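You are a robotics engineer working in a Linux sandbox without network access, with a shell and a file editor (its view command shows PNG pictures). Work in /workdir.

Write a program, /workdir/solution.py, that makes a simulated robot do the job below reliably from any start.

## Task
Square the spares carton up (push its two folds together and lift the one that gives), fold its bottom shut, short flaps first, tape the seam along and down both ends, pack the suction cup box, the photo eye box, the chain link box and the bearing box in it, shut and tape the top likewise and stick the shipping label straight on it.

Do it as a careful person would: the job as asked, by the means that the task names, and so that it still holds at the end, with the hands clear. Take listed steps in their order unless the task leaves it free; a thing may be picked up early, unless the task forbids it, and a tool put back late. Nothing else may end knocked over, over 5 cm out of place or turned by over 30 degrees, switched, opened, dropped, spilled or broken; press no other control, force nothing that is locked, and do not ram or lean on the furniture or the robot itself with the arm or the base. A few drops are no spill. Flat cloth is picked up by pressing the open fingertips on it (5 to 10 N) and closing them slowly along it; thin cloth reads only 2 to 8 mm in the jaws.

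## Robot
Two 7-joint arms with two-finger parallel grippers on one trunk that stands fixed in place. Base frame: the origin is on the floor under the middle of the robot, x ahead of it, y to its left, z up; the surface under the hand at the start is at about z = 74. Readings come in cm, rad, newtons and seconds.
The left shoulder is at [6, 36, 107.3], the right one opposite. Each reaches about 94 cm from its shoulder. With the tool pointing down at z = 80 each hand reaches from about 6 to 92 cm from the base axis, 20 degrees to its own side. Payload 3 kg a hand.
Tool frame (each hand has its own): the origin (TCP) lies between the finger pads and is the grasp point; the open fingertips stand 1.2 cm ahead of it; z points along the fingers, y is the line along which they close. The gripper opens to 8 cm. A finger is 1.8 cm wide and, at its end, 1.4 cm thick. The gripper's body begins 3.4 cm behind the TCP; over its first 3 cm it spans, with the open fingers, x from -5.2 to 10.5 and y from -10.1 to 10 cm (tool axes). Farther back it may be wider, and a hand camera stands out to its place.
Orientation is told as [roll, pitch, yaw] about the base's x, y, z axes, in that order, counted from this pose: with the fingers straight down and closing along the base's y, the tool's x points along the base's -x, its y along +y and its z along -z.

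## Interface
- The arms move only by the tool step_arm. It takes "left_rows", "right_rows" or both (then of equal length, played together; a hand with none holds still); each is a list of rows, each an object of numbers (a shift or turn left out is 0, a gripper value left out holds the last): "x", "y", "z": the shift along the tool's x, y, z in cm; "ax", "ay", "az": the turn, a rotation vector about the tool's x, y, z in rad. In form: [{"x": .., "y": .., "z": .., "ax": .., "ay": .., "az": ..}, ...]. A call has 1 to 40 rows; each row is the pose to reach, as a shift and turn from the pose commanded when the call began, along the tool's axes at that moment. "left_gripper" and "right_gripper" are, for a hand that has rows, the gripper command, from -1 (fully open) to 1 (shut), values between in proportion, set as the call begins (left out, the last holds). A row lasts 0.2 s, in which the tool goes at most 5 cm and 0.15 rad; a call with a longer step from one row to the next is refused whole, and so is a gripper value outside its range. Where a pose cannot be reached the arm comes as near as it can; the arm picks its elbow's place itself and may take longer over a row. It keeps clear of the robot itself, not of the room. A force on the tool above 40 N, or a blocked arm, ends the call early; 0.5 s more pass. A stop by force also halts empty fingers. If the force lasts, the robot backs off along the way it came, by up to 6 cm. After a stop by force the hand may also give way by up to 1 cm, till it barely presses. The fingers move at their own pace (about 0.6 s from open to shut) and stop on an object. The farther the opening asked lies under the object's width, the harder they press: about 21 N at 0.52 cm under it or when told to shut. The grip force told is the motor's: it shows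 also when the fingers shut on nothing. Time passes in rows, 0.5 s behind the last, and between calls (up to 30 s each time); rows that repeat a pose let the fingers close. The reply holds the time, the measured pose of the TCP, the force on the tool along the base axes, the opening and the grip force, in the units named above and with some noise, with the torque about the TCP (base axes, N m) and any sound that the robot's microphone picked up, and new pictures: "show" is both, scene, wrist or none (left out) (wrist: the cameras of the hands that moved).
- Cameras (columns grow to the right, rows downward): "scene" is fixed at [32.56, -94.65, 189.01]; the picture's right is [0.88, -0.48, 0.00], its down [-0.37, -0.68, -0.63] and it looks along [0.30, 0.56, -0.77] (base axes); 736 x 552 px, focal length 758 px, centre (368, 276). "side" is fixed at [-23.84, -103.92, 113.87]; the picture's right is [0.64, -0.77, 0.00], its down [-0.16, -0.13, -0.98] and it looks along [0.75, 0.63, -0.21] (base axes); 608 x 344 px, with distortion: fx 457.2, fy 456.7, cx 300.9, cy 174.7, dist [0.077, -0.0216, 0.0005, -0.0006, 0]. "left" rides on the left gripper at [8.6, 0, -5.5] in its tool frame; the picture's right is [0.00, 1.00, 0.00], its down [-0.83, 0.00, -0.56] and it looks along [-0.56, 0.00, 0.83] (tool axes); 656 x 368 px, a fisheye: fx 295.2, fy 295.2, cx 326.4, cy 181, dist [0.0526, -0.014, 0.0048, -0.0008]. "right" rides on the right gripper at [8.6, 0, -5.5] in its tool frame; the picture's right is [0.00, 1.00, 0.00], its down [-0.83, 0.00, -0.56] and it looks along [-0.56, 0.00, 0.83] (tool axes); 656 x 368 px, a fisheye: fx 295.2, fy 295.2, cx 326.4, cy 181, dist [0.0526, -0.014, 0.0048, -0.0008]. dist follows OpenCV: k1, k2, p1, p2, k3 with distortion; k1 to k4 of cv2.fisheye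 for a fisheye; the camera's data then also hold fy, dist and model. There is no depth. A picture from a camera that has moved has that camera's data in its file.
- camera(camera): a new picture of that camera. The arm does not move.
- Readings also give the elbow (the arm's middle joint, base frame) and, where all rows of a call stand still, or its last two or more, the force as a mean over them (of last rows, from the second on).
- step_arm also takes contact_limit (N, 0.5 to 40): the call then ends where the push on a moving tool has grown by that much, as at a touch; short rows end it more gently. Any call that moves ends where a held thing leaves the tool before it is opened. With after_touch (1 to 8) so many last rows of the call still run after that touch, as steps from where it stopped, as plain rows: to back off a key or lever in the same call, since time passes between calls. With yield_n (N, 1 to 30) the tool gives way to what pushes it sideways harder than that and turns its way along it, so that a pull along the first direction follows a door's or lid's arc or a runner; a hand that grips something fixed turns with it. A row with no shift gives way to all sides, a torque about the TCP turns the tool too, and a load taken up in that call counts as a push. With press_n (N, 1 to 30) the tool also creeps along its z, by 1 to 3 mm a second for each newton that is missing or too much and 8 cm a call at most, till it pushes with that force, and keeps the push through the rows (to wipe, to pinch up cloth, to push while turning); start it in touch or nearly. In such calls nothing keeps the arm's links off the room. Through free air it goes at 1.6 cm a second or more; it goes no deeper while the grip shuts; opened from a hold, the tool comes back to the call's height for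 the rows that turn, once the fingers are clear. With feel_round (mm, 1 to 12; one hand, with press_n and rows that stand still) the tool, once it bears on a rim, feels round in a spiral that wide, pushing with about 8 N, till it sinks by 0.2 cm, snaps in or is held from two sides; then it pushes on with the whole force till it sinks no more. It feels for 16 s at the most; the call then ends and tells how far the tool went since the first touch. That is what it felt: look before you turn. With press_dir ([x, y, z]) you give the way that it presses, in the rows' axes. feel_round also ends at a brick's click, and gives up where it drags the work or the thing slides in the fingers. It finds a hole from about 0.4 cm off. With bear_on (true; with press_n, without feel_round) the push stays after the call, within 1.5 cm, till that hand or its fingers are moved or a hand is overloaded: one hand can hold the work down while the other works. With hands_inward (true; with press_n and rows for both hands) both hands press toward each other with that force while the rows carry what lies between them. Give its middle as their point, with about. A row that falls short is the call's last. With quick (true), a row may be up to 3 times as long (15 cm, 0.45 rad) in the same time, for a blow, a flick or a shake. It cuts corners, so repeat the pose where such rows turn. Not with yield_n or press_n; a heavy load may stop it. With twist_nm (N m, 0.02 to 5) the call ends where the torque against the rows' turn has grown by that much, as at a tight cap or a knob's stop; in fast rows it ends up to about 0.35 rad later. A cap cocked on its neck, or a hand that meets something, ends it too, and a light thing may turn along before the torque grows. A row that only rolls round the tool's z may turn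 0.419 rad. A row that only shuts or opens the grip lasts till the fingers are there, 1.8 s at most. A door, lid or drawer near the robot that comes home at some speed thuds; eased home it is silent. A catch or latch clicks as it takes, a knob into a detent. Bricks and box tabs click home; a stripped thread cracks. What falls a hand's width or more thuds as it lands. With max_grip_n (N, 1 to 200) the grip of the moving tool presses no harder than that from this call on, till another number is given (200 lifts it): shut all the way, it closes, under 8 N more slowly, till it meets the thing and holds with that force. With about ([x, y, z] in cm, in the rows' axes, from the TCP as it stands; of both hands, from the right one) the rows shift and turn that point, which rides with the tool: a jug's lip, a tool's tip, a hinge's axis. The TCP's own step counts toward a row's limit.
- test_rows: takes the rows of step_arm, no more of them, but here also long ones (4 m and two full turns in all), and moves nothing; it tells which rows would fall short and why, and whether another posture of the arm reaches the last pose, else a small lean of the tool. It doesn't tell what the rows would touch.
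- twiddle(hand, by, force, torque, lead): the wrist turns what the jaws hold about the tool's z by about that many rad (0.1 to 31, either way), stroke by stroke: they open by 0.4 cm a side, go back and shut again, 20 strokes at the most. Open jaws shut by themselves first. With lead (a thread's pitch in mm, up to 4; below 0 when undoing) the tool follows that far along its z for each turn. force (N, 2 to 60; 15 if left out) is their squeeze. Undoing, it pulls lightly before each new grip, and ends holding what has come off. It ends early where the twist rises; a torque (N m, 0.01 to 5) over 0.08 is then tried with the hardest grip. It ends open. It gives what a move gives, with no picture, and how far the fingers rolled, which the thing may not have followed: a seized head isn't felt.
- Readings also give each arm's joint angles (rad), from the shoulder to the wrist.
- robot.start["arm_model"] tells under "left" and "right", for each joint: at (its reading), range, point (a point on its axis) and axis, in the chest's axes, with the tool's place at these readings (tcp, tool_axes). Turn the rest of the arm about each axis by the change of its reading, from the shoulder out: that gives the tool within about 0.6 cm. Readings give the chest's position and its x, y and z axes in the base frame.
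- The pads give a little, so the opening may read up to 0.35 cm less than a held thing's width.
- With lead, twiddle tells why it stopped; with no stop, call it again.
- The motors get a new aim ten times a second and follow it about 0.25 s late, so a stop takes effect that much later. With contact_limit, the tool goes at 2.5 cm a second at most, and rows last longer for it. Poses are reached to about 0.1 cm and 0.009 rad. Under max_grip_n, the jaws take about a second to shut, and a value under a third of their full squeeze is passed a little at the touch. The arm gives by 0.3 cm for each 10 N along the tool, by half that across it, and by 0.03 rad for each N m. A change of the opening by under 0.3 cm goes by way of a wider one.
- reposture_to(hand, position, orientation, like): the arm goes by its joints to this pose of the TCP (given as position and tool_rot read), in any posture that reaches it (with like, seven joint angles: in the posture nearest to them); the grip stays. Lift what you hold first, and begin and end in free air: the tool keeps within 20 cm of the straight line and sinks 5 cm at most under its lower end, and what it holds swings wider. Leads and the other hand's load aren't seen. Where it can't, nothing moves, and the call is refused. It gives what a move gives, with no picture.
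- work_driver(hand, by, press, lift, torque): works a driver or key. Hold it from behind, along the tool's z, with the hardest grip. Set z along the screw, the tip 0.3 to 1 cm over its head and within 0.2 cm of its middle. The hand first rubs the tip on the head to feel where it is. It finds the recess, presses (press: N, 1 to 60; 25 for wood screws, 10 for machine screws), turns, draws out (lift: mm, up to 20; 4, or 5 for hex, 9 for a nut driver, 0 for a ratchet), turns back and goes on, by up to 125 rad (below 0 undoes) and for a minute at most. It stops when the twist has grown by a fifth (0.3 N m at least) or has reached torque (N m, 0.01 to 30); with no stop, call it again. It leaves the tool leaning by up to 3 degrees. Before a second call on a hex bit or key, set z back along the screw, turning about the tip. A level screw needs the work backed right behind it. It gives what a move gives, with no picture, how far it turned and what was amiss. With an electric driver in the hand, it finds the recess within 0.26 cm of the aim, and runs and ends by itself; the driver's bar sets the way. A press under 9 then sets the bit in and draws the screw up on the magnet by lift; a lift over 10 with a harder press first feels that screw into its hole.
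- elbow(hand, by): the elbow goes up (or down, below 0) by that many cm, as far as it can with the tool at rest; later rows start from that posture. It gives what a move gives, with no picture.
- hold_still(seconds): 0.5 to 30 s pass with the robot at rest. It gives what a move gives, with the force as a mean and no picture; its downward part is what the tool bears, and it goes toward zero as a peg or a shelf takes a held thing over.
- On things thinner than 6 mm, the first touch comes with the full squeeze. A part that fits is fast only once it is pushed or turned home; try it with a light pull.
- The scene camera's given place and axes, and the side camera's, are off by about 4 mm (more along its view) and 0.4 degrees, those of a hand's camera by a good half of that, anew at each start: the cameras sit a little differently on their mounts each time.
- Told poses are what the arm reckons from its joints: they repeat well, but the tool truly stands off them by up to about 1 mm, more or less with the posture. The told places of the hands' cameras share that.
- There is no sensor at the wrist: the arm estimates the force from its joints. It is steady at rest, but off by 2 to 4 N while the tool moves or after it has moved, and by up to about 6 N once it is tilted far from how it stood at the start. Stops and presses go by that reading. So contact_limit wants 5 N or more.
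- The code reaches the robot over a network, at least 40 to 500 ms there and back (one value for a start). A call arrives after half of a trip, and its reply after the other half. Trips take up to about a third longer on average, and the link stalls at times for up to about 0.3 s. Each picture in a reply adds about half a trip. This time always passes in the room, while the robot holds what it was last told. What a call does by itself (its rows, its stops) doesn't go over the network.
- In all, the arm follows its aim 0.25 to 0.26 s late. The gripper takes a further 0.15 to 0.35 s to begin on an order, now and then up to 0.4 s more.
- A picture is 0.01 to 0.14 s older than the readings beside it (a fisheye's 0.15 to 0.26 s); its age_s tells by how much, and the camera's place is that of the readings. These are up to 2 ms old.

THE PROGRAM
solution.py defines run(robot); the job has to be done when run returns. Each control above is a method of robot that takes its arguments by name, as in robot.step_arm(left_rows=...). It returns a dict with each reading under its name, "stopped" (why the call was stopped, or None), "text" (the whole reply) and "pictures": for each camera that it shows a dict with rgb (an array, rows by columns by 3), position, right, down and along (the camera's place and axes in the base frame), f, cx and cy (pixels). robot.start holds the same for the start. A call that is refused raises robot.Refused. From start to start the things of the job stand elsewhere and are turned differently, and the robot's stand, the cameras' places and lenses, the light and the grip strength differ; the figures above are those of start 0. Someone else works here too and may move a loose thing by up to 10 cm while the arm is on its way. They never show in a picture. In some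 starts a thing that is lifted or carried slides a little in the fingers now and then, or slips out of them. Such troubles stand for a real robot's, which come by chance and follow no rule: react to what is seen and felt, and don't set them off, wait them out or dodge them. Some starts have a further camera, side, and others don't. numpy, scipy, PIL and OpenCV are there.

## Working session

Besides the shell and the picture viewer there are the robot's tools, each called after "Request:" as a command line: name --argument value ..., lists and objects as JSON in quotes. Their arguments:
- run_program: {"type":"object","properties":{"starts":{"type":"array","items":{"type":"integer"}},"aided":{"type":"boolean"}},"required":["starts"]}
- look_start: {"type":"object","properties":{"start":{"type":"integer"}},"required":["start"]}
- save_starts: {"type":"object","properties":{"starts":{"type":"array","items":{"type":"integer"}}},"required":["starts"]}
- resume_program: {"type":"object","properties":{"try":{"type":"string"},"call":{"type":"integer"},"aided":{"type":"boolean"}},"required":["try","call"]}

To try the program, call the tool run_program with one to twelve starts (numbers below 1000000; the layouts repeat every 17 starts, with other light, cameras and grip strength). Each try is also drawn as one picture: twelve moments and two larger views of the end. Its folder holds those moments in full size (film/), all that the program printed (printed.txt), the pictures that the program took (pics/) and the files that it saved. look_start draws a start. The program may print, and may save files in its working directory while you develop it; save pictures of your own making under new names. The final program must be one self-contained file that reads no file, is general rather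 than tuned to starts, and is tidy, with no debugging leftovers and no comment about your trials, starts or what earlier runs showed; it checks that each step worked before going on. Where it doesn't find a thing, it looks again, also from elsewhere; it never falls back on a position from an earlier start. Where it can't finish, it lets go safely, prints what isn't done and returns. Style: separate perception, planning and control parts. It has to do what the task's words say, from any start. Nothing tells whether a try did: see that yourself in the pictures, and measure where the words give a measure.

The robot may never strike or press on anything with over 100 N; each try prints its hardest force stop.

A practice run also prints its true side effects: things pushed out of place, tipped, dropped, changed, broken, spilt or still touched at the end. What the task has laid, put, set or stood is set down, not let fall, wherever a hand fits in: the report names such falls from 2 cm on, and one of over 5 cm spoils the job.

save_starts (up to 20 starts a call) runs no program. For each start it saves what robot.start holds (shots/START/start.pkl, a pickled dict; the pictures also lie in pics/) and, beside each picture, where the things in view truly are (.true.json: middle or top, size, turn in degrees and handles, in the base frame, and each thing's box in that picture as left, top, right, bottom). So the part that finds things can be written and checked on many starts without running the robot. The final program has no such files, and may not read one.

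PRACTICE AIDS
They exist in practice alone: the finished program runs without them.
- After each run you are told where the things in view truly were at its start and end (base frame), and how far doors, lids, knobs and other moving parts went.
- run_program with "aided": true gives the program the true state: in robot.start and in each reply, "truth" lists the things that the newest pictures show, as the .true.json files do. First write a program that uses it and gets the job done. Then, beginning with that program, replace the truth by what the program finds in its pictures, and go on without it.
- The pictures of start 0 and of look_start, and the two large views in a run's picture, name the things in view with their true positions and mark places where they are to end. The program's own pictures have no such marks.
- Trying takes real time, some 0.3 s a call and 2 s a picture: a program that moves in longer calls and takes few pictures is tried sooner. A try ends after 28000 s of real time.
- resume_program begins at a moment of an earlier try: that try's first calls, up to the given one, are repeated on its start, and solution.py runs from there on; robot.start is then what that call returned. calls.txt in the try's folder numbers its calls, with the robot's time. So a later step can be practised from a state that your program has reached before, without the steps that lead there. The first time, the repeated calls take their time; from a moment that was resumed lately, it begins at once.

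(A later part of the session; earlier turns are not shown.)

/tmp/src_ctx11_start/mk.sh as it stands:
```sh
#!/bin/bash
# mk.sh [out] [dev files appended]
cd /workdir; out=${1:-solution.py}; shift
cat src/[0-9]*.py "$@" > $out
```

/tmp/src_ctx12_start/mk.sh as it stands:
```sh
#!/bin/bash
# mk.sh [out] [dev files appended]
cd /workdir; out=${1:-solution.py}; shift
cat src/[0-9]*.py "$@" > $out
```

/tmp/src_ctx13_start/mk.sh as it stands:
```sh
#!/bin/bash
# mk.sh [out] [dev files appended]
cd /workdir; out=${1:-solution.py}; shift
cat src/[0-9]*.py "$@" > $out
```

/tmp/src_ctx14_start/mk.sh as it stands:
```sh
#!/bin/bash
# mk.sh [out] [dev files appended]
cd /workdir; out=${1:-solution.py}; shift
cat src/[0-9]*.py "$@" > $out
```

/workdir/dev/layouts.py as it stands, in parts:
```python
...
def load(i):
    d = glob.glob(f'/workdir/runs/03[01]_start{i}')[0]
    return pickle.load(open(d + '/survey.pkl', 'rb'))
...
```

```bash
cd /workdir; cat src/7_places.py
```

```text
# ============================================= planning: where the work is done

def keyframes(routine):
    """Every few waypoints of a routine."""
    return [waypoint for step in routine for waypoint in step.waypoints[:-1:4] + step.waypoints[-1:]]


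def path_of(hand, routine):
    return [waypoint.poses()[hand] for waypoint in keyframes(routine) if hand in waypoint.poses()]


def room_taken(waypoint):
    hands = [placed(hand_balls(WIDE_OPEN), pose) for pose in waypoint.poses().values()]
    return np.vstack(hands + ([balls_of(waypoint.load.blocks())] if waypoint.load is not None else []))


def choose_spot(world, wish, work, ahead=(-6, 2), aside=(-8, 8), turns=(0,), on_bench=7):
    """The spot nearest to the wish where the work has reach, room and the bench under it; else the best one."""
    fixtures = world.blocks(without=[world.carton, *world.boxes.values()])

    def margins(spot):
        yield (spot.pose.p[0] - world.bench.front - on_bench) / 2
        waypoints = keyframes(work(spot))
        for waypoint in waypoints[::-1]:
            yield 4 * (waypoint.reach() - 0.35)
            yield clearance(room_taken(waypoint), fixtures) - 1.5

    changes = itertools.product(np.arange(ahead[0], ahead[1] + 1, 1), np.arange(aside[0], aside[1] + 1, 2), turns)
    best, best_margin = None, -np.inf
    for change in sorted(changes, key=lambda change: norm(np.multiply(change, (1, 1, 0.3)))):
        spot, worst = wish.moved(*change), 0.0
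        for margin in margins(spot):
            worst = min(worst, margin)
            if worst <= best_margin:
                break
        else:
            best, best_margin = spot, worst
        if best_margin > -0.1:
            break
    return best


FLARED = (0.0, 0.0, -76.0, 0.0)
FOLDED = (48.0, 85.0, 48.0, 85.0)


class Layout:
    """Where the carton stands for each part of the job, and the room that the job needs just over the bench."""

    def __init__(self, world):
        self.world, self.room = world, np.empty((0, 4))
        self.opening = self.reserve(Carton.lying(64, -27.5, 0), opening, ahead=(-5, 2), on_bench=4)
        self.drag_turn = max((1.0, 0.5), key=self.room_to_drag)
        self.add(dragging(world.carton, self.opening, self.drag_turn))
        opened = Carton.lying(*self.opening.pose.p[:2], 0, skew=26)
        self.standing = self.reserve(Carton.on_flaps(67.5, -18, 30, skew=26), lambda spot: standing_up(opened, spot))
        self.folding = self.reserve(Carton.on_flaps(65, -14, 58), lambda spot: (
            carrying_by_flaps(self.standing, spot, overbend=137) + folding_short_flaps(spot) + folding_long_flaps(spot)))
        self.taping = self.reserve(Carton.on_flaps(66, -16, 30), lambda spot: (
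            carrying_by_ends(self.folding, spot) + holding_shut(replace(spot, flaps=FOLDED))))
        self.turned = self.reserve(Carton.on_bottom(66, -15, 5), lambda spot: turning_over(replace(self.taping, flaps=SHUT), spot))
        self.packing = self.reserve(Carton.on_bottom(65, -7, 57, flaps=FLARED), self.work_at_packing, turns=(-10, 0, 10))
        self.aside = choose_spot(world, Carton.on_bottom(65, -25, 20), lambda spot: carrying_by_flaps(self.packing, spot))
        self.sealing = Carton.on_bottom(*self.taping.pose.p[:2], self.taping.pose.yaw)
        self.add(carrying_by_ends(replace(self.packing, flaps=FOLDED), self.sealing))
        hand = label_hand(world.feeder)
        self.labelling = choose_spot(world, Carton.on_bottom(64, -35, 10, flaps=SHUT), lambda spot: (
            carrying_by_ends(self.sealing, spot) + laying_label(hand, label_place(spot, hand)) + dabbing_label(label_place(spot))))

    def work_at_packing(self, spot):
        upright = replace(spot, flaps=OPEN)
        reaching_in = [stroke(*(Waypoint(left=spot.pose @ at(slot.hand_at, 0, z, hanging(180, slot.lean))) for z in (0, 18)))
                       for slot in SLOTS.values()]
        return carrying_by_flaps(self.turned, upright) + flaring(upright) + reaching_in + folding_long_flaps(spot)

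    def room_to_drag(self, turn_by):
        fixtures = self.world.blocks(without=[self.world.carton, *self.world.boxes.values()])
        way = dragging(self.world.carton, self.opening, turn_by)[3].waypoints
        return min(clearance(balls_of(waypoint.load.blocks()), fixtures) for waypoint in way)

    def reserve(self, wish, work, **freedom):
        spot = choose_spot(self.world, wish, work, **freedom)
        self.add(work(spot))
        return spot

    def add(self, routine):
        balls = np.vstack([room_taken(waypoint) for waypoint in keyframes(routine)])
        self.room = np.vstack([self.room, balls[balls[:, 2] - balls[:, 3] < BENCH_Z + 6]])


class Slot(NamedTuple):
    """The boxes go into the carton as two stacks between the short flaps, where the floor is even."""
    side: int           # 1 at the back wall, -1 at the front wall
    length: float       # room across the seam
    hand_at: float      # place of the TCP across the seam
    lean: float


SLOTS = {SUCTION_CUPS: Slot(1, 9.2, -0.1, 10), PHOTO_EYE: Slot(1, 9.2, 0.3, 6),
         CHAIN_LINKS: Slot(-1, 5.3, -4.3, 17), BEARINGS: Slot(-1, 5.3, -4.3, 14)}
WIDEST_GRASP = 7.2
FAR_LIMIT = 90.0        # what stands behind the things of the job is not known


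def sides_of(box):
    """Turns of the hand about a box, with the box's length and width as the hand then has it."""
    length, width = box.size[:2]
    turns = ((0, length, width), (180, length, width), (90, width, length), (270, width, length))
    return [turn for turn in turns if turn[2] <= WIDEST_GRASP]


def packing_grasps(box, slot):
    for turn, length, width in sides_of(box):
        if length <= slot.length:
            middle = slot.side * (HALF_WIDTH - length / 2)
            offset = np.clip(middle - slot.hand_at, 1.1 - length / 2, length / 2 - 1.1)
            yield LEFT, at(0, 0, box.size[2] / 2 - 0.1, rz(turn)) @ at(offset, 0, 0, hanging(0, slot.lean)), width


def shifting_grasps(box):
    for depth, lean, hand, (turn, length, width) in itertools.product((0.8, 0.1), (0, 20, -20, 45), HANDS, sides_of(box)):
        for offset in (0, 1.4 - length / 2, length / 2 - 1.4):
            yield hand, at(0, 0, box.size[2] / 2 - depth, rz(turn)) @ at(offset, 0, 0, hanging(0, lean)), width


def palm_is_free(poses, thing, obstacles):
    """Whether the hand's body clears the bench, a thing, the other things and whatever stands behind them."""
    x, _, z, radius = (palm := np.vstack([placed(PALM, pose) for pose in poses])).T
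    return ((x + radius - (z - BENCH_Z) / 4).max() < max(FAR_LIMIT, thing.pose.p[0] + 2) and (z - radius).min() > BENCH_Z + 0.8
            and clearance(palm, obstacles + thing.solids()) >= 0.9)


def usable_grasps(box, options, obstacles):
    """Those that are in reach and free, with how much room they leave, in the order of the options."""
    for hand, tool, width in options:
        pose = box.pose @ tool
        poses = [pose, pose.raised(3), pose @ at(z=-7), pose.raised(8), pose @ at(z=-12)]
        if palm_is_free(poses, box, obstacles):
            room, gap = max((min(clearance(placed(hand_balls(gap), pose), obstacles), (gap - width) / 2), gap)
                            for gap in np.minimum(width + np.array([1.0, 1.6, 2.6]), WIDE_OPEN))
            if room >= 0.4 and min(reach(hand, pose), reach(hand, pose.raised(11)), reach(hand, poses[-1])) >= 0.3:
                yield room, Grasp(hand, tool, width, gap)


def packing_grasp(world, carton, spare, box):
    """The roomiest grasp with which the left hand can take a box to the carton, or None."""
    gone = [world.boxes.get(other) for other in SPARES[:SPARES.index(spare) + 1]]
    obstacles = world.blocks(without=[world.carton, *gone]) + carton.blocks()
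    options = [option for option in packing_grasps(box, SLOTS[spare])
               if -172 < wrapped((box.pose @ option[1]).heading - carton.pose.yaw - 180) < 20]
    return max(usable_grasps(box, options, obstacles), key=lambda found: round(found[0], 1), default=(0, None))[1]


def well_placed(world, layout, spare, box, to_spare=0.0):
    """Whether a box is out of the way and can be packed from where it lies."""
    return (clearance(layout.room, box.blocks()) >= 1.0 + to_spare
            and packing_grasp(world, layout.packing, spare, replace(box, pose=box.pose.moved(to_spare, -to_spare))) is not None
            and packing_grasp(world, layout.packing, spare, box) is not None)


def is_free(world, spare, place, room):
    balls = balls_of(place.blocks())
    return world.bench.to_edge(balls).min() > 1 and clearance(balls, world.blocks(without=[world.boxes[spare]])) >= room


def free_places(world, spare, y_range):
    """Places for a box, first those that are out of the way but not at the bench's edges."""
    def drawback(spot):
        x, y, turn = spot
        return abs(turn) / 90 - 0.3 * x - y + 5 * max(0, 6.5 - world.bench.to_edge(np.array(spot)))

    box = world.boxes[spare]
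    turns = [turn for turn in wrapped(np.arange(0, 360, 90) - box.pose.yaw) if abs(turn) < 120]
    grid = itertools.product(np.arange(world.bench.front + 4, 84, 1.5), np.arange(*y_range, 1.5), turns)
    for x, y, turn in sorted(grid, key=drawback):
        place = box.over_bench(at(x, y, 0, rz(box.pose.yaw + turn)))
        if is_free(world, spare, place, 2.0):
            yield place


def shifting_plan(world, layout, spare):
    """A grasp and a better place for a box, or None. What only the right hand reaches is first brought near."""
    box = world.boxes[spare]
    obstacles = world.blocks(without=[box])
    grasps = [grasp for _, grasp in sorted(usable_grasps(box, shifting_grasps(box), obstacles),
                                           key=lambda found: -min(found[0], 0.8))]
    settled = [other for other in world.boxes if other != spare and well_placed(world, layout, other, world.boxes[other])]

    def good(place):
        after = replace(world, boxes={**world.boxes, spare: place})
        return well_placed(after, layout, spare, place, 1.0) and all(well_placed(after, layout, other, after.boxes[other])
                                                                     for other in settled)

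    def near(place):
        return any(usable_grasps(place, packing_grasps(place, SLOTS[spare]), obstacles))

    by_left = [grasp for grasp in grasps if grasp.hand == LEFT]
    places = filter(good, free_places(world, spare, (4, 32))) if by_left else filter(near, free_places(world, spare, (-10, 10)))
    for place in places if grasps else ():
        for grasp in (by_left or grasps)[:12]:
            tools = [box.pose.toward(place.pose, share).raised(8) @ grasp.tool for share in np.linspace(0, 1, 7)]
            if any(usable_grasps(place, [grasp[:3]], obstacles)) and best_posture(grasp.hand, tools)[1] > 0.1:
                return grasp, place
    return None


def arm_follows(hand, path, obstacles):
    if min(reach(hand, pose) for pose in path) < 0.15:
        return False
    posture, least_ease = best_posture(hand, path)
    return least_ease > 0.12 and all(clearance(forward(hand, nearest_posture(hand, pose, posture))[1], obstacles) > 0.5 for pose in path)


def with_fingertips(work, thing, obstacles):
    """The routine work(hand, axes) for a hand that gets at a thing with as little lean as it can, or None."""
    leans = ((0, 0), (20, 0), (0, 15), (20, 15), (35, 0), (48, 0), (35, 25), (55, 15), (62, 30))
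    for (outward, sideways), side, hand, azimuth in itertools.product(leans, (1, -1), HANDS, range(90, 450, 30)):
        x, y, _ = thing.pose.p - MIRROR[hand] @ SHOULDER
        routine = work(hand, rz(np.degrees(np.arctan2(y, x))) @ ry(-outward) @ rx(side * sideways) @ hanging(azimuth))
        path = path_of(hand, routine)
        if palm_is_free(path, thing, obstacles) and arm_follows(hand, path, obstacles):
            return routine
    return None


def to_slide(box, goals, obstacles, push=7.0):
    """With the shut fingers on its middle or, at the arm's full stretch, with one open finger near its edge."""
    manners = ((0.0, -0.6), (WIDE_OPEN, min(box.size[:2]) / 2 - 1.3))
    routines = (with_fingertips(partial(sliding_box, box, goal, push, *manner), box, obstacles)
                for manner, goal in itertools.product(manners, goals))
    return next(filter(None, routines), None)


def sliding_plan(world, spare):
    """A routine that draws a box to where it can be grasped; None if there is none, or no need."""
    box = world.boxes[spare]
    obstacles = world.blocks(without=[box])
    room = min(0.8, clearance(balls_of(box.blocks()), obstacles) - 0.2)

    def graspable(place):
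        return any(found[0] > 0.75 for found in usable_grasps(place, shifting_grasps(box), obstacles))

    def goals():
        for distance, heading in itertools.product((5, 8, 11, 14), (180, 150, 210, 120, 240, 90, 270, 45, 0, 315)):
            way = [box.moved(*distance * share * rz(heading)[:2, 0]) for share in shares(distance / 2)]
            if all(is_free(world, spare, place, room) for place in way) and graspable(way[-2]):
                yield way[-1]

    return None if graspable(box) else to_slide(box, itertools.islice(goals(), 5), obstacles)


LIFTS = (2.0, 5.5, 9.5, 2 * LID + FLAP + 2)     # of a box over the bench, over other boxes, the feeder and the open carton


def carrying_route(world, spare, grasp, place, last_lifts=LIFTS):
    """Places through which a box gets over its goal: low, and far from the bench's edges and from other things."""
    box = world.boxes[spare]
    obstacles = world.blocks(without=[box])

    def risk(option):
        via, low, high = option
        corners = np.array([[*pose.p[:2], lift] for pose, lift in
                            zip((box.pose, box.pose, via, via, place.pose, place.pose), (0, low, low, high, high, 0))])
        points = np.linspace(corners[:-1], corners[1:], 8)
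        to_things = np.min([block.distances(points * (1, 1, 0) + (BENCH_Z + 1) * UP) for block in obstacles], 0)
        harm = points[..., 2] * (1 + np.interp(world.bench.to_edge(points), (3, 13), (9, 0)) + np.interp(to_things, (2, 6), (2, 0)))
        return harm.mean(0) @ norm(np.diff(corners, axis=0))

    def route(via, low, high):
        return [box.over_bench(start.toward(end, share), lift) for start, end, lift in ((box.pose, via, low), (via, place.pose, high))
                for share in (0, *shares(max(start.distance(end) / 3, start.angle(end) / 12)))]

    grid = itertools.product(np.arange(world.bench.front + 8, 84, 3.0), np.arange(-24, world.bench.left - 5, 3.0))
    vias = [box.pose] + [at(x, y, BENCH_Z, box.pose.R) for x, y in grid]
    options = [(via, low, high) for via, low, high in itertools.product(vias, LIFTS, last_lifts) if low <= high]
    for places in itertools.starmap(route, sorted(options, key=risk)):
        way = list(map(grasp.on, places))
        if all(clearance(room_taken(waypoint), obstacles) > 1.3 and waypoint.reach() > 0.2 for waypoint in way):
            return places
    return route(drawn_in(grasp.hand, box.pose, np.clip(box.pose.p[0] - 66, 0, 15)), *LIFTS[2:])


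def descent_into(carton, packed, box, grasp, slot):
    """Places of a box on its way down into the carton: off the wall, at the wall, and as low as the hand goes."""
    axes = hanging(180, slot.lean) @ grasp.tool.R.T
    half = np.abs(axes) @ box.size / 2
    bounds = [(other.pose.p, np.abs(other.pose.R) @ other.size / 2) for other in packed]
    walls = replace(carton, pose=at()).blocks()
    obstacles = walls[:2] + walls[6:8] + [block for other in packed for block in other.blocks()]
    for side in (slot.side, -slot.side):
        across = side * (HALF_WIDTH - 0.1 - half[0])
        under = [middle[2] + size[2] for middle, size in bounds
                 if (np.abs(middle[:2] - (across, 0)) < size[:2] + half[:2] - 0.2).all()]
        rest = max([FLOOR] + under) + half[2]
        clear = [z for z in rest + np.arange(0.15, 4.0, 0.1)
                 if clearance(placed(PALM, at(across, 0, z, axes) @ grasp.tool), obstacles) > 0.15]
        if clear and rest + half[2] < SHORT_CREASE:
            over = max([clear[0]] + [middle[2] + size[2] + half[2] + 0.5 for middle, size in bounds])
            return [replace(box, pose=carton.pose @ at(x, 0, z, axes))
                    for x, z in ((across - 0.8 * side, over), (across, over), (across, clear[0]))]
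    raise Trouble("no room is left in the carton")


# ====================================================== planning: ways of the arms

REST = {LEFT: at(48, 42, 114, hanging(150)), RIGHT: at(54, -56, 110, hanging(200))}
TAPING_POSTURE = np.array([-1.1, 1.5, 1.5, 1.35, -0.5, 0.9, -3.4])      # elbow out: one sweep does the whole seam
BACKDROP = Block(at(FAR_LIMIT + 1, 0, BENCH_Z, ry(14)) @ at(20, 0, 20), (20, 100, 20))


def viewpoint(target, azimuth, distance, slant):
    """The tool whose camera sees the target above its fingers, from that side and slant."""
    axes = hanging(azimuth, 24 - slant)
    eye = target + distance * (rz(azimuth) @ ry(slant) @ UP)
    return Pose(eye - axes @ CAMERA.p, axes)


def reachable_view(hand, target, azimuth, distance, slant, obstacles):
    for turn, farther in itertools.product((0, 25, -25, 50, -50, 90, -90), (0, 10, 20)):
        for pose in (viewpoint(target, azimuth + turn, distance + farther, slant + more) for more in (0, 15)):
            if reach(hand, pose) > 0.35 and clearance(placed(hand_balls(WIDE_OPEN), pose), obstacles + [BACKDROP]) > 3:
                return pose
    return None


def distance_between(balls, others):
    return (norm(balls[:, None, :3] - others[:, :3]) - balls[:, 3:] - others[:, 3]).min()


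def in_the_way(balls, routine):
    wrists = [[*pose.to_base((0, 0, -12)), 14] for waypoint in keyframes(routine) for pose in waypoint.poses().values()]
    return distance_between(balls, np.array(wrists)) < 6


def arm_balls(hand, joints, carried):
    tool, links = forward(hand, joints)
    return np.vstack([links, placed(carried, tool)])


def start_postures(paths):
    """Postures for the hands at the starts of their paths, the easiest first."""
    shunned = []
    for _ in range(3):
        found = {hand: best_posture(hand, path, shunned)[0] for hand, path in paths.items()}
        if any(posture is None for posture in found.values()):
            return
        shunned += found.values()
        if len(found) < 2 or distance_between(*(arm_balls(hand, found[hand], hand_balls(WIDE_OPEN)) for hand in HANDS)) > 1:
            yield found


def postures_along(hand, start, route, goal, carried, obstacles):
    """Postures in small steps from a start to a goal, through those poses of a route that lie ahead and are free."""
    tool = forward(hand, start)[0]
    nearest = np.argmin([tool.distance(pose) + tool.angle(pose) / 5 for pose in route])
    stages = [postures(hand, pose)[::2] for pose in route[nearest + 1:-1] if clearance(placed(carried, pose), obstacles) > 0.5]
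    ways, costs = start[None, None], np.zeros(1)
    for stage in filter(len, stages + [goal[None]]):
        options = costs[:, None] + cdist(ways[:, -1], stage, "sqeuclidean") - np.minimum(joint_room(stage), 0.4)
        ways, costs = np.hstack([ways[options.argmin(0)], stage[:, None]]), options.min(0)
    return ways[0, 1:-1]


def joint_way(hand, start, goal, carried, obstacles, other_arm):
    """The shortest list of postures by which an arm gets to the goal without touching anything, or None."""
    def room(joints):
        balls = arm_balls(hand, joints, carried)
        return np.array([clearance(balls, [block]) for block in obstacles + [BACKDROP]] + [distance_between(balls, other_arm) - 2])

    def on_straight_way(share, up):
        tool, joints = forward(hand, start)[0].toward(forward(hand, goal)[0], share), mix(start, goal, share)
        found = nearest_posture(hand, drawn_in(hand, tool.raised(up), up / 3), joints)
        return joints if found is None else found

    @cache
    def free(first, second):
        steps = shares(np.abs(stops[second] - stops[first]).max() / 0.05)
        return all((room(mix(stops[first], stops[second], share)) >= needed).all() for share in np.r_[steps[3::7], steps])

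    needed = np.minimum(2.5, np.minimum(room(start), room(goal)) - 0.3)
    vias = [on_straight_way(share, up) for share in np.linspace(0, 1, 5) for up in (0, 9, 20)] + [best_posture(hand, [REST[hand]])[0]]
    vias += list(np.clip(np.random.default_rng(0).normal(on_straight_way(0.5, 15), 0.4, (60, 7)), JOINT_MIN + 0.3, JOINT_MAX - 0.3))
    stops = np.array([goal, start] + [via for via in vias if (room(via) >= needed).all()])
    tools = [forward(hand, joints)[0].p for joints in stops]
    lengths = cdist(stops, stops) + cdist(tools, tools) / 15 + 0.1
    while (toward_goal := dijkstra(lengths.T, indices=0, return_predecessors=True)[1])[1] >= 0:
        way = [1]
        while way[-1]:
            way.append(toward_goal[way[-1]])
        blocked = next((leg for leg in zip(way, way[1:]) if not free(*sorted(leg))), None)
        if blocked is None:
            return stops[way]
        lengths[blocked] = np.inf
    return None


# ================================================ planning: what to do next

def is_at(thing, spot, within=3.0):
    return norm((thing.pose.p - spot.pose.p)[:2]) < within and thing.pose.angle(spot.pose) < 2.5 * within


def to_draw_near(carton, layout):
    """The next routine for the carton as it is, and the carton as it should then be; None when that is done."""
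    if is_at(carton, layout.opening, 3.0 if carton.skew < 18 else 5.0):
        return None
    return dragging(carton, layout.opening, layout.drag_turn), layout.opening


def to_square(carton, layout):
    if carton.lies:
        if move := to_draw_near(carton, layout):
            return move
        if carton.skew < 18:
            return opening(carton), Carton.lying(*carton.pose.p[:2] + (0, 1.2), carton.pose.yaw, 26)
    if carton.lies or by_short_flaps(carton, 11).reach() < 0.15:
        spot = replace(layout.standing, skew=carton.skew)
        return standing_up(carton, spot), spot
    if abs(carton.skew - 90) > 6:
        return carrying_by_flaps(carton, layout.folding, 137 if carton.skew < 90 else 70), layout.folding
    return None


def to_shut(carton, folding, taping):
    back, left, front, right = carton.flaps
    if min(back, front) < 25:
        if max(carton.flaps) < 25 and not is_at(carton, folding):
            return carrying_by_flaps(carton, folding), folding
        if min(left, right) < 56:
            return folding_short_flaps(carton), replace(carton, flaps=(back, 68.0, front, 68.0))
        return folding_long_flaps(carton), replace(carton, flaps=FOLDED)
    return to_stand(carton, taping, 2.0)


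def to_stand(carton, spot, within=4.0, carrying=carrying_by_ends):
    return None if is_at(carton, spot, within) else (carrying(carton, spot), replace(spot, flaps=carton.flaps))


def to_receive(carton, layout):
    if carton.flaps == SHUT:
        return to_stand(carton, layout.taping) or (turning_over(carton, layout.turned), layout.turned)
    if move := to_stand(carton, layout.packing, 2.0, partial(carrying_by_flaps, splay=20)):
        return move
    if carton.flaps[FRONT_FLAP] > -68:
        return flaring(carton), carton.with_flap(FRONT_FLAP, FLARED[FRONT_FLAP])
    return None


def ease_at_gun(world, routine):
    """Below zero where the hand would touch something or the arm cannot follow."""
    path = path_of(RIGHT, routine)
    free = clearance(np.vstack([placed(hand_balls(5.2), pose) for pose in path]), world.obstacles(without=[world.gun]) + [BACKDROP]) > 0
    return best_posture(RIGHT, path)[1] + 0.1 if free else -np.inf


def can_be_taken(world):
    return world.gun.hub_up and ease_at_gun(world, taking_gun(world.gun)) > 0


def to_topple(gun, world):
    """Rather toward the side where the gun finds more room, and else so that its hub comes up."""
    def room(way):
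        balls = balls_of(gun.toppled(way).blocks())
        return min(clearance(balls, obstacles + [BACKDROP]), balls[:, 0].mean() - world.bench.front - 5, -1)

    obstacles = world.blocks(without=[gun])
    first, second = sorted((-gun.pose.R[:, 2], gun.pose.R[:, 2]), key=lambda way: -room(way))
    return with_fingertips(partial(toppling_gun, gun, first), gun, obstacles) or with_fingertips(partial(toppling_gun, gun, second), gun, obstacles)


def to_relay(gun, place, world):
    """Over whatever stands between the gun and the place."""
    way = ball_row(gun.pose.to_base(Gun.ROLLER), place.pose.to_base(Gun.ROLLER), 3.0, 12)
    lift = next((lift for lift in (2.5, 12.0) if clearance(way[1:] + (0, 0, lift, 0), world.blocks(without=[gun])) > 0), 26.0)
    options = [relaying_gun(gun, place, lift, facing, follow, laps)
               for laps, facing, follow in itertools.product((0, 1, -1), (1, -1), (0.9, 0.4, 0, -0.4))]
    best = max(options, key=lambda routine: round(ease_at_gun(world, routine), 1))
    return best if ease_at_gun(world, best) > -0.1 else None


def to_draw_gun_near(gun, place, world):
    butt, roll = gun.pose.to_base(Gun.BUTT), Box(at(*gun.pose.to_base(Gun.ROLL)), (9.0, 9.0, 2 * Gun.HEIGHT), TAPE)
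    too_far = norm((butt - SHOULDER)[:2]) - 68
    x, y, _ = np.clip(too_far, 5, 16) * unit(place.pose.p - butt)
    nearer = roll.moved(max(x, world.bench.front + 6 - roll.pose.p[0]), y)
    return to_slide(roll, [nearer], world.blocks(without=[gun]), 15.0) if too_far > 0 else None


def to_lay_ready(world):
    """The routine that brings a gun that rests awkwardly nearer to being taken, or None."""
    gun, place = world.gun, Gun(at(world.bench.front + 12, -57, BENCH_Z + Gun.HEIGHT, rz(-5)))
    return to_topple(gun, world) if gun.stands else to_relay(gun, place, world) or to_draw_gun_near(gun, place, world)


def to_make_way(carton, layout, gun):
    spot = max(layout.packing, layout.labelling, key=lambda spot: spot.pose.distance(gun.pose))
    return to_stand(carton, replace(carton, pose=spot.pose.raised(carton.pose.p[2] - spot.pose.p[2])))


def label_hand(label):
    return max(HANDS, key=lambda hand: min(0.4, *(reach(hand, pose) for pose in path_of(hand, taking_label(hand, label)))))
```

```bash
cd /workdir; cat src/5b_finding.py; ls runs | tail -12; grep -n "is_taped\|felt" runs/060_start85/lines.txt runs/060_start88/lines.txt | cut -c1-260
```

```text
# ============================================== perception: finding the things

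SLIGHTLY = (0.5, 0.5, 3.0)      # spreads of a shift and a turn


def likely_places(pictures, points, paint, radius, count, around=()):
    """Middles of the patches of a paint, of about that radius, among a grid of points."""
    votes, weights = 0.0, 0.1
    for picture in pictures:
        weight = picture.shows(points, around) * (45 / norm(points - picture.pose.p).clip(min=45)) ** 2
        votes, weights = votes + weight * picture.read(picture.tint(paint), points)[0], weights + weight
    patches = np.subtract(*(cv2.GaussianBlur(votes / weights, (0, 0), size * radius, borderType=cv2.BORDER_CONSTANT) for size in (1.4, 3)))
    peaks = (patches == cv2.dilate(patches, np.ones((9, 9)))) & (patches > max(0.012, 0.15 * patches.max()))
    return points[peaks][np.argsort(-patches[peaks])[:count]]


def nearest_views(pictures, thing, around, count=3):
    points = thing.outline().mean(1)
    return sorted(pictures, key=lambda picture: -picture.shows(points, around).sum() / picture.pose.distance(thing.pose))[:count]


def best_fit(pictures, guesses, span, turn, around=(), pivot=None, least=(0.2, 0.3)):
    """The best of some guesses at a rigid thing, fitted; None unless its edges and its paint agree at least so well."""
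    def fitted(guess):
        views = nearest_views(pictures, guess, around)
        return searched(views, searched(views, guess, span, turn, 0.8, around, pivot), 0.6, 8, 0.3, around, pivot)

    found = max(map(fitted, guesses), key=lambda found: agreement(pictures, found, around), default=None)
    if found is None:
        return None
    found = refined(pictures, partial(found.slid, pivot or at(*found.pose.p)), SLIGHTLY, around)
    return found if np.greater(agreement(pictures, found, around)[1:], least).all() else None


def ways_to_lie(spare, x, y, ground):
    sizes = [spare.size[first:] + spare.size[:first] for first in range(3)]
    return [Box(at(x, y, ground + size[2] / 2), size, spare.paint) for size in sizes]


def find_box(pictures, world, spare):
    places = likely_places(pictures, world.bench.grid(0.7 * spare.size[2]), spare.paint, 3.0, 4)
    guesses = [box for x, y, _ in places for box in ways_to_lie(spare, x, y, BENCH_Z)]
    expected = [world.boxes[spare]] if spare in world.boxes else []
    return best_fit(pictures, guesses + expected, 3.2, 90, world.solids(without=expected))


def find_gun(pictures, world):
    around, guesses = world.solids(without=[world.gun]), []
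    for height, axes in Gun.WAYS_TO_REST:
        for place in likely_places(pictures, world.bench.grid(height), TAPE, 5.0, 3, around):
            gun = Gun(at(*place, axes) @ at(*-Gun.ROLL))
            guesses.append(searched(nearest_views(pictures, gun, around), gun, 4.5, 180, 1.5, around, at(*place)))
    guesses.sort(key=lambda gun: agreement(pictures, gun, around, 0.9))
    return best_fit(pictures, guesses[-5:], 1.6, 10, around, least=(0.14, 0.25))


def find_feeder(pictures, world):
    places = likely_places(pictures, world.bench.grid(Feeder.HEIGHT), WHITE, 4.0, 4)
    return best_fit(pictures, [Feeder(at(*place)) for place in places], 3.2, 70, world.solids(without=[world.feeder]))


def find_label(pictures, place):
    return best_fit(pictures, [Label(place)], 4.8, 40)


def find_held(pictures, thing, tool):
    """A thing between the fingers, where it may have slid and turned."""
    return best_fit(pictures, [thing], 2.4, 25, pivot=tool @ at(axes=rx(90)))


def reshaped(pictures, carton, around=()):
    """The carton with its walls and flaps at the angles that the pictures show."""
    def best(options):
        return max(options, key=lambda option: agreement(pictures, option, around, 0.4).total + 2 * (option is options[0]))

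    def vary(x, y, yaw, skew, *flaps):
        return replace(carton.moved(x, y, yaw), flaps=tuple(np.add(carton.flaps, flaps))).with_skew(carton.skew + skew)

    if carton.flaps == SHUT:
        return refined(pictures, replace(carton, skew=90.0).moved, SLIGHTLY, around)
    for which in () if carton.lies else (BACK_FLAP, FRONT_FLAP, LEFT_FLAP, RIGHT_FLAP):
        carton = best([carton] + [carton.with_flap(which, angle) for angle in range(-95, 96, 5)])
    return refined(pictures, vary, SLIGHTLY + (3,) * 5, around)


def find_carton(pictures, world, guesses):
    """The carton in about one of the guessed shapes, near where it was guessed or, failing that, farther off."""
    around = world.solids(without=[world.carton])

    def fitted(guess, span, turn):
        views = nearest_views(pictures, guess, around)
        return reshaped(views, searched(views, searched(views, guess, span, turn, 1.2, around), 1.2, 6, 0.4, around), around)

    for span, turn, enough in ((2.4, 10, 0.3), (13, 50, 0.22)):
        found = max((fitted(guess, span, turn) for guess in guesses), key=lambda found: agreement(pictures, found, around))
        if agreement(pictures, found, around).edges > enough:
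            return found
    return None


def track_carton(pictures, carton, around=()):
    """The carton's exact place, if it still stands about where it did."""
    near, far = (refined(pictures, searched(pictures, guess, 1.5, 5, 0.5, around).moved, SLIGHTLY, around)
                 for guess in (carton, searched(pictures, carton, 11, 20, 1.2, around)))
    here, there = agreement(pictures, near, around), agreement(pictures, far, around)
    return near if here.edges > 0.23 and (here.total > there.total or near.pose.distance(far.pose) < 0.5) else None


def find_packed(pictures, carton, spare):
    """A box in the open carton, told in the carton's frame."""
    walls, floor = carton.solids(), carton.pose.p[2] + FLOOR
    x, y = np.mgrid[-HALF_WIDTH:HALF_WIDTH:0.5, -HALF_LENGTH:HALF_LENGTH:0.5]
    places = likely_places(pictures, carton.pose.to_base(np.dstack([x, y, 0 * x])), spare.paint, 3.0, 2)
    guesses = [box for x, y, _ in places for ground in (floor, floor + 3.1) for box in ways_to_lie(spare, x, y, ground)]
    box = best_fit(pictures, guesses, 3.2, 90, walls)
    if box is None:
        return None
    box = refined(pictures, box.moved, SLIGHTLY + (0.5,), walls)
    return replace(box, pose=carton.pose.inverse() @ box.pose)


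def tape_cover(pictures, carton):
    """For the seam and both its ends, the share that is seen to differ from the card on either side."""
    def covered(picture, lines):
        layers = np.log(cv2.GaussianBlur(picture.rgb, (0, 0), 1.2) + 8.0).transpose(2, 0, 1)
        card, tape = 100 * picture.read(layers, lines[..., None, :], np.arange(3))[0].reshape(2, 2, -1, 3)
        seen = picture.shows(lines.reshape(-1, 3), carton.solids()).reshape(4, -1).all(0)
        return seen & (norm(card[:, None] - tape).min((0, 1)) > 0.2)

    parts = zip(*(carton.tape_lines(aside) for aside in (-5.0, 5.0, -0.8, 0.8)))
    return [np.any([covered(picture, np.array(lines)) for picture in pictures], 0).mean() for lines in parts]


def is_taped(pictures, carton):
    return carton.flaps == SHUT and np.greater(tape_cover(pictures, carton), (0.7, 0.87, 0.7)).all()


def find_flat_carton(pictures, bench):
    guesses = [Carton.lying(x, y, 0) for x, y, _ in likely_places(pictures, bench.grid(1.0), CARD, 10.0, 3)]
    guesses = [searched(nearest_views(pictures, guess, ()), guess, 15, 60, 1.5) for guess in guesses]
    return best_fit(pictures, guesses, 1.6, 6, least=(0.2, -1))


def find_bench(pictures):
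    def edge(start, end, direction, places):
        line = pieces_of(np.linspace((*start, BENCH_Z), (*end, BENCH_Z), 60)) + places[0] * np.array(direction)
        shifts = np.outer(places - places[0], direction)
        return places[np.argmax(sum(seen.nearness(0.3, shifts).sum(1) for seen in sightings(pictures, line, ())))]

    return Bench(edge((0, -70), (0, 20), (1, 0, 0), np.arange(48, 64, 0.25)), edge((60, 0), (105, 0), (0, 1, 0), np.arange(15, 60, 0.25)))


def find_world(pictures):
    world = World(find_bench(pictures))
    world.carton = find_flat_carton(pictures, world.bench)
    world.feeder = find_feeder(pictures, world)
    world.gun = find_gun(pictures, world)
    for spare in SPARES:
        world.boxes[spare] = find_box(pictures, world, spare)
    return world if len(world.things()) == 3 + len(SPARES) else None


def calibrated(pictures, world):
    """How the cameras sit on their mounts, and the world, such that pictures from all sides agree."""
    def changed(change):
        mountings = {hand: Pose(part[:3], Rotation.from_rotvec(part[3:], degrees=True).as_matrix())
                     for hand, part in zip(HANDS, change[:12].reshape(2, 6))}
        carton, gun, feeder, *boxes = (thing.moved(*part) for thing, part in zip(world.things(), change[12:].reshape(-1, 3)))
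        return mountings, World(world.bench, carton, gun, feeder, dict(zip(SPARES, boxes)))

    def scene(change):
        mountings, things = changed(change)
        return [picture.remounted(mountings[picture.hand]) for picture in pictures], things

    return changed(best_change(scene, (0.15, 0.15, 0.25, 0.15, 0.15, 0.15) * 2 + SLIGHTLY * len(world.things()), reaches=(3, 2, 1.5, 1.2, 1.2)))
060_start85
060_start86
060_start87
060_start88
060_start89
060_start90
060_start91
060_start92
060_start93
060_start98
heldbox.pkl
taped.pkl
runs/060_start85/lines.txt:34:  [643] felt 5 -2.5 -3.4 -2.7 -2.4 -0.3 2.8
runs/060_start85/lines.txt:36:  [664] felt 8 -3.8 -3.5 -3.1 -3.2 -2.6 -3.1 -2.9 1.4 5.0
runs/060_start85/lines.txt:37:  [711] felt 11 2.5 3.0 2.7 3.1 2.9 2.8 2.0 4.0 5.7 6.5 7.7 10.0
runs/060_start85/lines.txt:41:  [790] is_taped False [0. 1. 1.]
runs/060_start85/lines.txt:42:  [801] is_taped False [0. 1. 1.]
runs/060_start85/lines.txt:46:  [890] felt 7 -2.4 -1.6 -1.9 -2.3 -3.3 -1.4 3.0 5.7
runs/060_start85/lines.txt:47:  [912] felt 8 -5.1 -5.1 -5.7 -6.0 -4.9 -4.8 -4.0 0.4 4.6
runs/060_start85/lines.txt:48:  [956] felt 8 1.1 0.9 1.4 1.9 1.8 1.4 3.9 6.4 8.1
runs/060_start85/lines.txt:52:  [1034] is_taped True [1. 1. 1.]
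runs/060_start85/lines.txt:53:  [1034] is_taped True [1. 1. 1.]
runs/060_start85/lines.txt:96:  [1678] felt 7 -0.8 -1.9 -0.7 -1.3 -1.5 1.2 2.8 4.6
runs/060_start85/lines.txt:97:  [1702] felt 9 -4.0 -4.1 -4.0 -5.1 -5.7 -6.1 -5.7 -3.7 3.8 7.1
runs/060_start85/lines.txt:98:  [1752] felt 10 2.5 2.5 2.5 2.0 1.6 1.3 0.8 3.2 5.2 7.2 9.9
runs/060_start85/lines.txt:102:  [1839] is_taped True [1. 1. 1.]
runs/060_start85/lines.txt:103:  [1839] is_taped True [1. 1. 1.]
runs/060_start88/lines.txt:33:  [639] felt 6 0.2 0.1 0.6 0.5 1.0 3.3 5.6
runs/060_start88/lines.txt:35:  [660] felt 7 -4.1 -4.6 -3.7 -3.5 -2.2 -3.3 -1.4 3.7
runs/060_start88/lines.txt:36:  [704] felt 8 -2.0 -0.3 -1.2 -0.5 -0.4 2.6 3.6 6.6 8.3
runs/060_start88/lines.txt:40:  [781] is_taped False [0. 1. 1.]
runs/060_start88/lines.txt:41:  [790] is_taped False [0. 1. 1.]
runs/060_start88/lines.txt:45:  [880] felt 7 0.6 0.6 1.1 1.3 0.7 0.5 3.0 7.2
runs/060_start88/lines.txt:46:  [902] felt 8 -3.1 -2.5 -2.8 -3.4 -2.3 -3.1 -1.2 4.2 6.4
runs/060_start88/lines.txt:47:  [947] felt 8 -1.5 0.5 0.3 -0.8 -1.5 1.1 4.8 5.6 8.2
runs/060_start88/lines.txt:51:  [1026] is_taped True [1. 1. 1.]
runs/060_start88/lines.txt:52:  [1026] is_taped True [1. 1. 1.]
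runs/060_start88/lines.txt:104:  [1821] felt 7 1.6 1.3 1.2 1.7 1.8 2.3 5.0 8.2
runs/060_start88/lines.txt:105:  [1843] felt 7 -4.8 -4.1 -2.8 -4.7 -4.4 -2.5 0.1 4.6
runs/060_start88/lines.txt:106:  [1890] felt 8 -0.1 -0.4 -0.3 -1.0 -1.3 0.9 5.2 5.6 8.3
runs/060_start88/lines.txt:111:  [1968] is_taped True [1. 1. 1.]
runs/060_start88/lines.txt:112:  [1968] is_taped True [1. 1. 1.]
```

```bash
cd /workdir; cat dev/logs.py; sed -n 28,56p runs/060_start85/lines.txt | cut -c1-240; ls runs/060_start85 runs/060_start85/pics | head -30; python3 - <<'E'
import pickle
L=pickle.load(open('runs/060_start85/log.pkl','rb')) if False else None
E
```

```text
"""loads the current sources and log.pkl files"""
import sys, subprocess, glob, os; sys.path.insert(0,'/workdir/dev')
_f=f'/tmp/m{os.getpid()}.py'; subprocess.run(['/workdir/src/mk.sh',_f,'dev/truth.py','dev/log.py']); exec(compile(open(_f).read(),_f,'exec')); _register()
np.set_printoptions(precision=2,suppress=True,linewidth=170)
def load_log(run): return pickle.load(open(glob.glob(f'/workdir/runs/{run}*')[0]+'/log.pkl','rb'))
def sheet(images,cols,scale=1.0,out='/workdir/pics/m.png',names=None):
    ims=[cv2.resize(i,None,fx=scale,fy=scale,interpolation=cv2.INTER_AREA if scale<1 else cv2.INTER_CUBIC) for i in images]
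    for k,i in enumerate(ims): cv2.putText(i,str(names[k] if names else k),(3,14),0,.5,(255,255,0),1)
    ims+= [ims[0]*0]*(-len(ims)%cols)
    cv2.imwrite(out,np.vstack([np.hstack(ims[i:i+cols]) for i in range(0,len(ims),cols)])[...,::-1])
print=_print
def drawn(p,things,scale=2,around=(),half=None):
    im=cv2.resize(p.rgb,None,fx=scale,fy=scale,interpolation=cv2.INTER_CUBIC)
    for t,c in zip(things,[(0,255,0),(255,0,255),(0,255,255),(255,255,0)]*3):
        if t is None: continue
        for s in outline_in([p],t,around):
            for q in (s.pixels+.5)*scale-.5: cv2.circle(im,tuple((q*16).round().astype(int)),14,c,-1,cv2.LINE_AA,4)
    if half:
        u,v=(p.pixels(next(t for t in things if t).pose.p).clip(0,(655,367))*scale).astype(int); im=np.pad(im,((half,half),(half,half),(0,0)))[v:v+2*half,u:u+2*half]
    return im[::-1,::-1].copy()
SURVEYS=['048_start11','049_start7','049_start14','049_start2','049_start9']+[f'051_start{i}' for i in range(17,29)]
def survey(run):
    f=f'/workdir/runs/{run}/survey7.pkl'
    if not os.path.exists(f): pickle.dump([a[0] for s,n,a,k,o in load_log(run) if n.startswith('calibrate')][0],open(f,'wb'))
    return pickle.load(open(f,'rb'))
def cal(run): return pickle.load(open(f'/workdir/runs/{run}/cal.pkl','rb'))
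def recal(P,m):
    for p in P: p.pose=p.told@m[p.hand]
    return P
FULL=SURVEYS[:5]
def calls(run,*names):
    m=cal(run)[0]
    return [(s,n,(recal(a[0],m),*a[1:]),k,o) for s,n,a,k,o in load_log(run) if n in names]
  [528] track_carton C(65.0,-13.8,59) k90 f50,86,53,85 e0.1/0/0
  [552] find_carton C(65.9,-15.9,30) k90 f49,86,52,85 e0.1/0/2 6s
4 taping the bottom [552]
  [573] find_gun G(81.1,-65.3,76.9,33) e0.2 roller[-0.2 -0.1  0. ] 8s
  [621] find_held G(81.6,-43.4,102.4,-150) e0.2 roller[ 0.1  0.1 -0.1] slid [ 0.1 -0.  -0.2] 0
  [621] track_carton C(65.9,-15.9,30) k90 f49,86,52,85 e0.1/0/0
  [643] felt 5 -2.5 -3.4 -2.7 -2.4 -0.3 2.8
  [663] heard snap
  [664] felt 8 -3.8 -3.5 -3.1 -3.2 -2.6 -3.1 -2.9 1.4 5.0
  [711] felt 11 2.5 3.0 2.7 3.1 2.9 2.8 2.0 4.0 5.7 6.5 7.7 10.0
  [728] heard snap
  [774] find_gun G(81.2,-65.1,76.9,33) e0.2 roller[-0.2 -0.2  0. ] 9s
  [790] find_carton C(66.0,-16.0,30) k90 f90,90,90,90 e0.2/0/0
  [790] is_taped False [0. 1. 1.]
  [801] is_taped False [0. 1. 1.]
  [818] find_gun G(81.2,-65.1,76.9,33) e0.3 roller[-0.3 -0.1  0. ] 6s
  [866] find_held G(81.6,-43.6,102.4,-150) e0.2 roller[-0.   0.  -0.2] slid [ 0.1  0.  -0.2] 0
  [866] track_carton C(66.1,-16.2,30) k90 f90,90,90,90 e0.1/0/0
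  [890] felt 7 -2.4 -1.6 -1.9 -2.3 -3.3 -1.4 3.0 5.7
  [912] felt 8 -5.1 -5.1 -5.7 -6.0 -4.9 -4.8 -4.0 0.4 4.6
  [956] felt 8 1.1 0.9 1.4 1.9 1.8 1.4 3.9 6.4 8.1
  [974] heard snap
  [1020] find_gun G(81.3,-64.9,76.9,33) e0.2 roller[-0.2 -0.2  0. ] 7s
  [1034] find_carton C(66.0,-16.1,30) k90 f90,90,90,90 e0.1/0/0
  [1034] is_taped True [1. 1. 1.]
  [1034] is_taped True [1. 1. 1.]
5 turning the carton over [1034]
  [1047] track_carton C(66.0,-16.1,30) k90 f90,90,90,90 e0.1/0/0
  [1088] find_carton C(65.8,-15.0,5) k90 f-2,0,1,2 e0.1/0/2
runs/060_start85:
calls.txt
film
film.png
lines.txt
log.pkl
marks.pkl
pics
printed.txt
solution.py

runs/060_start85/pics:
000_left.json
000_left.png
000_right.json
000_right.png
000_scene.json
000_scene.png
000_side.json
000_side.png
006_left.json
006_left.png
011_left.json
011_left.png
017_left.json
017_left.png
022_right.json
022_right.png
025_right.json
025_right.png
```

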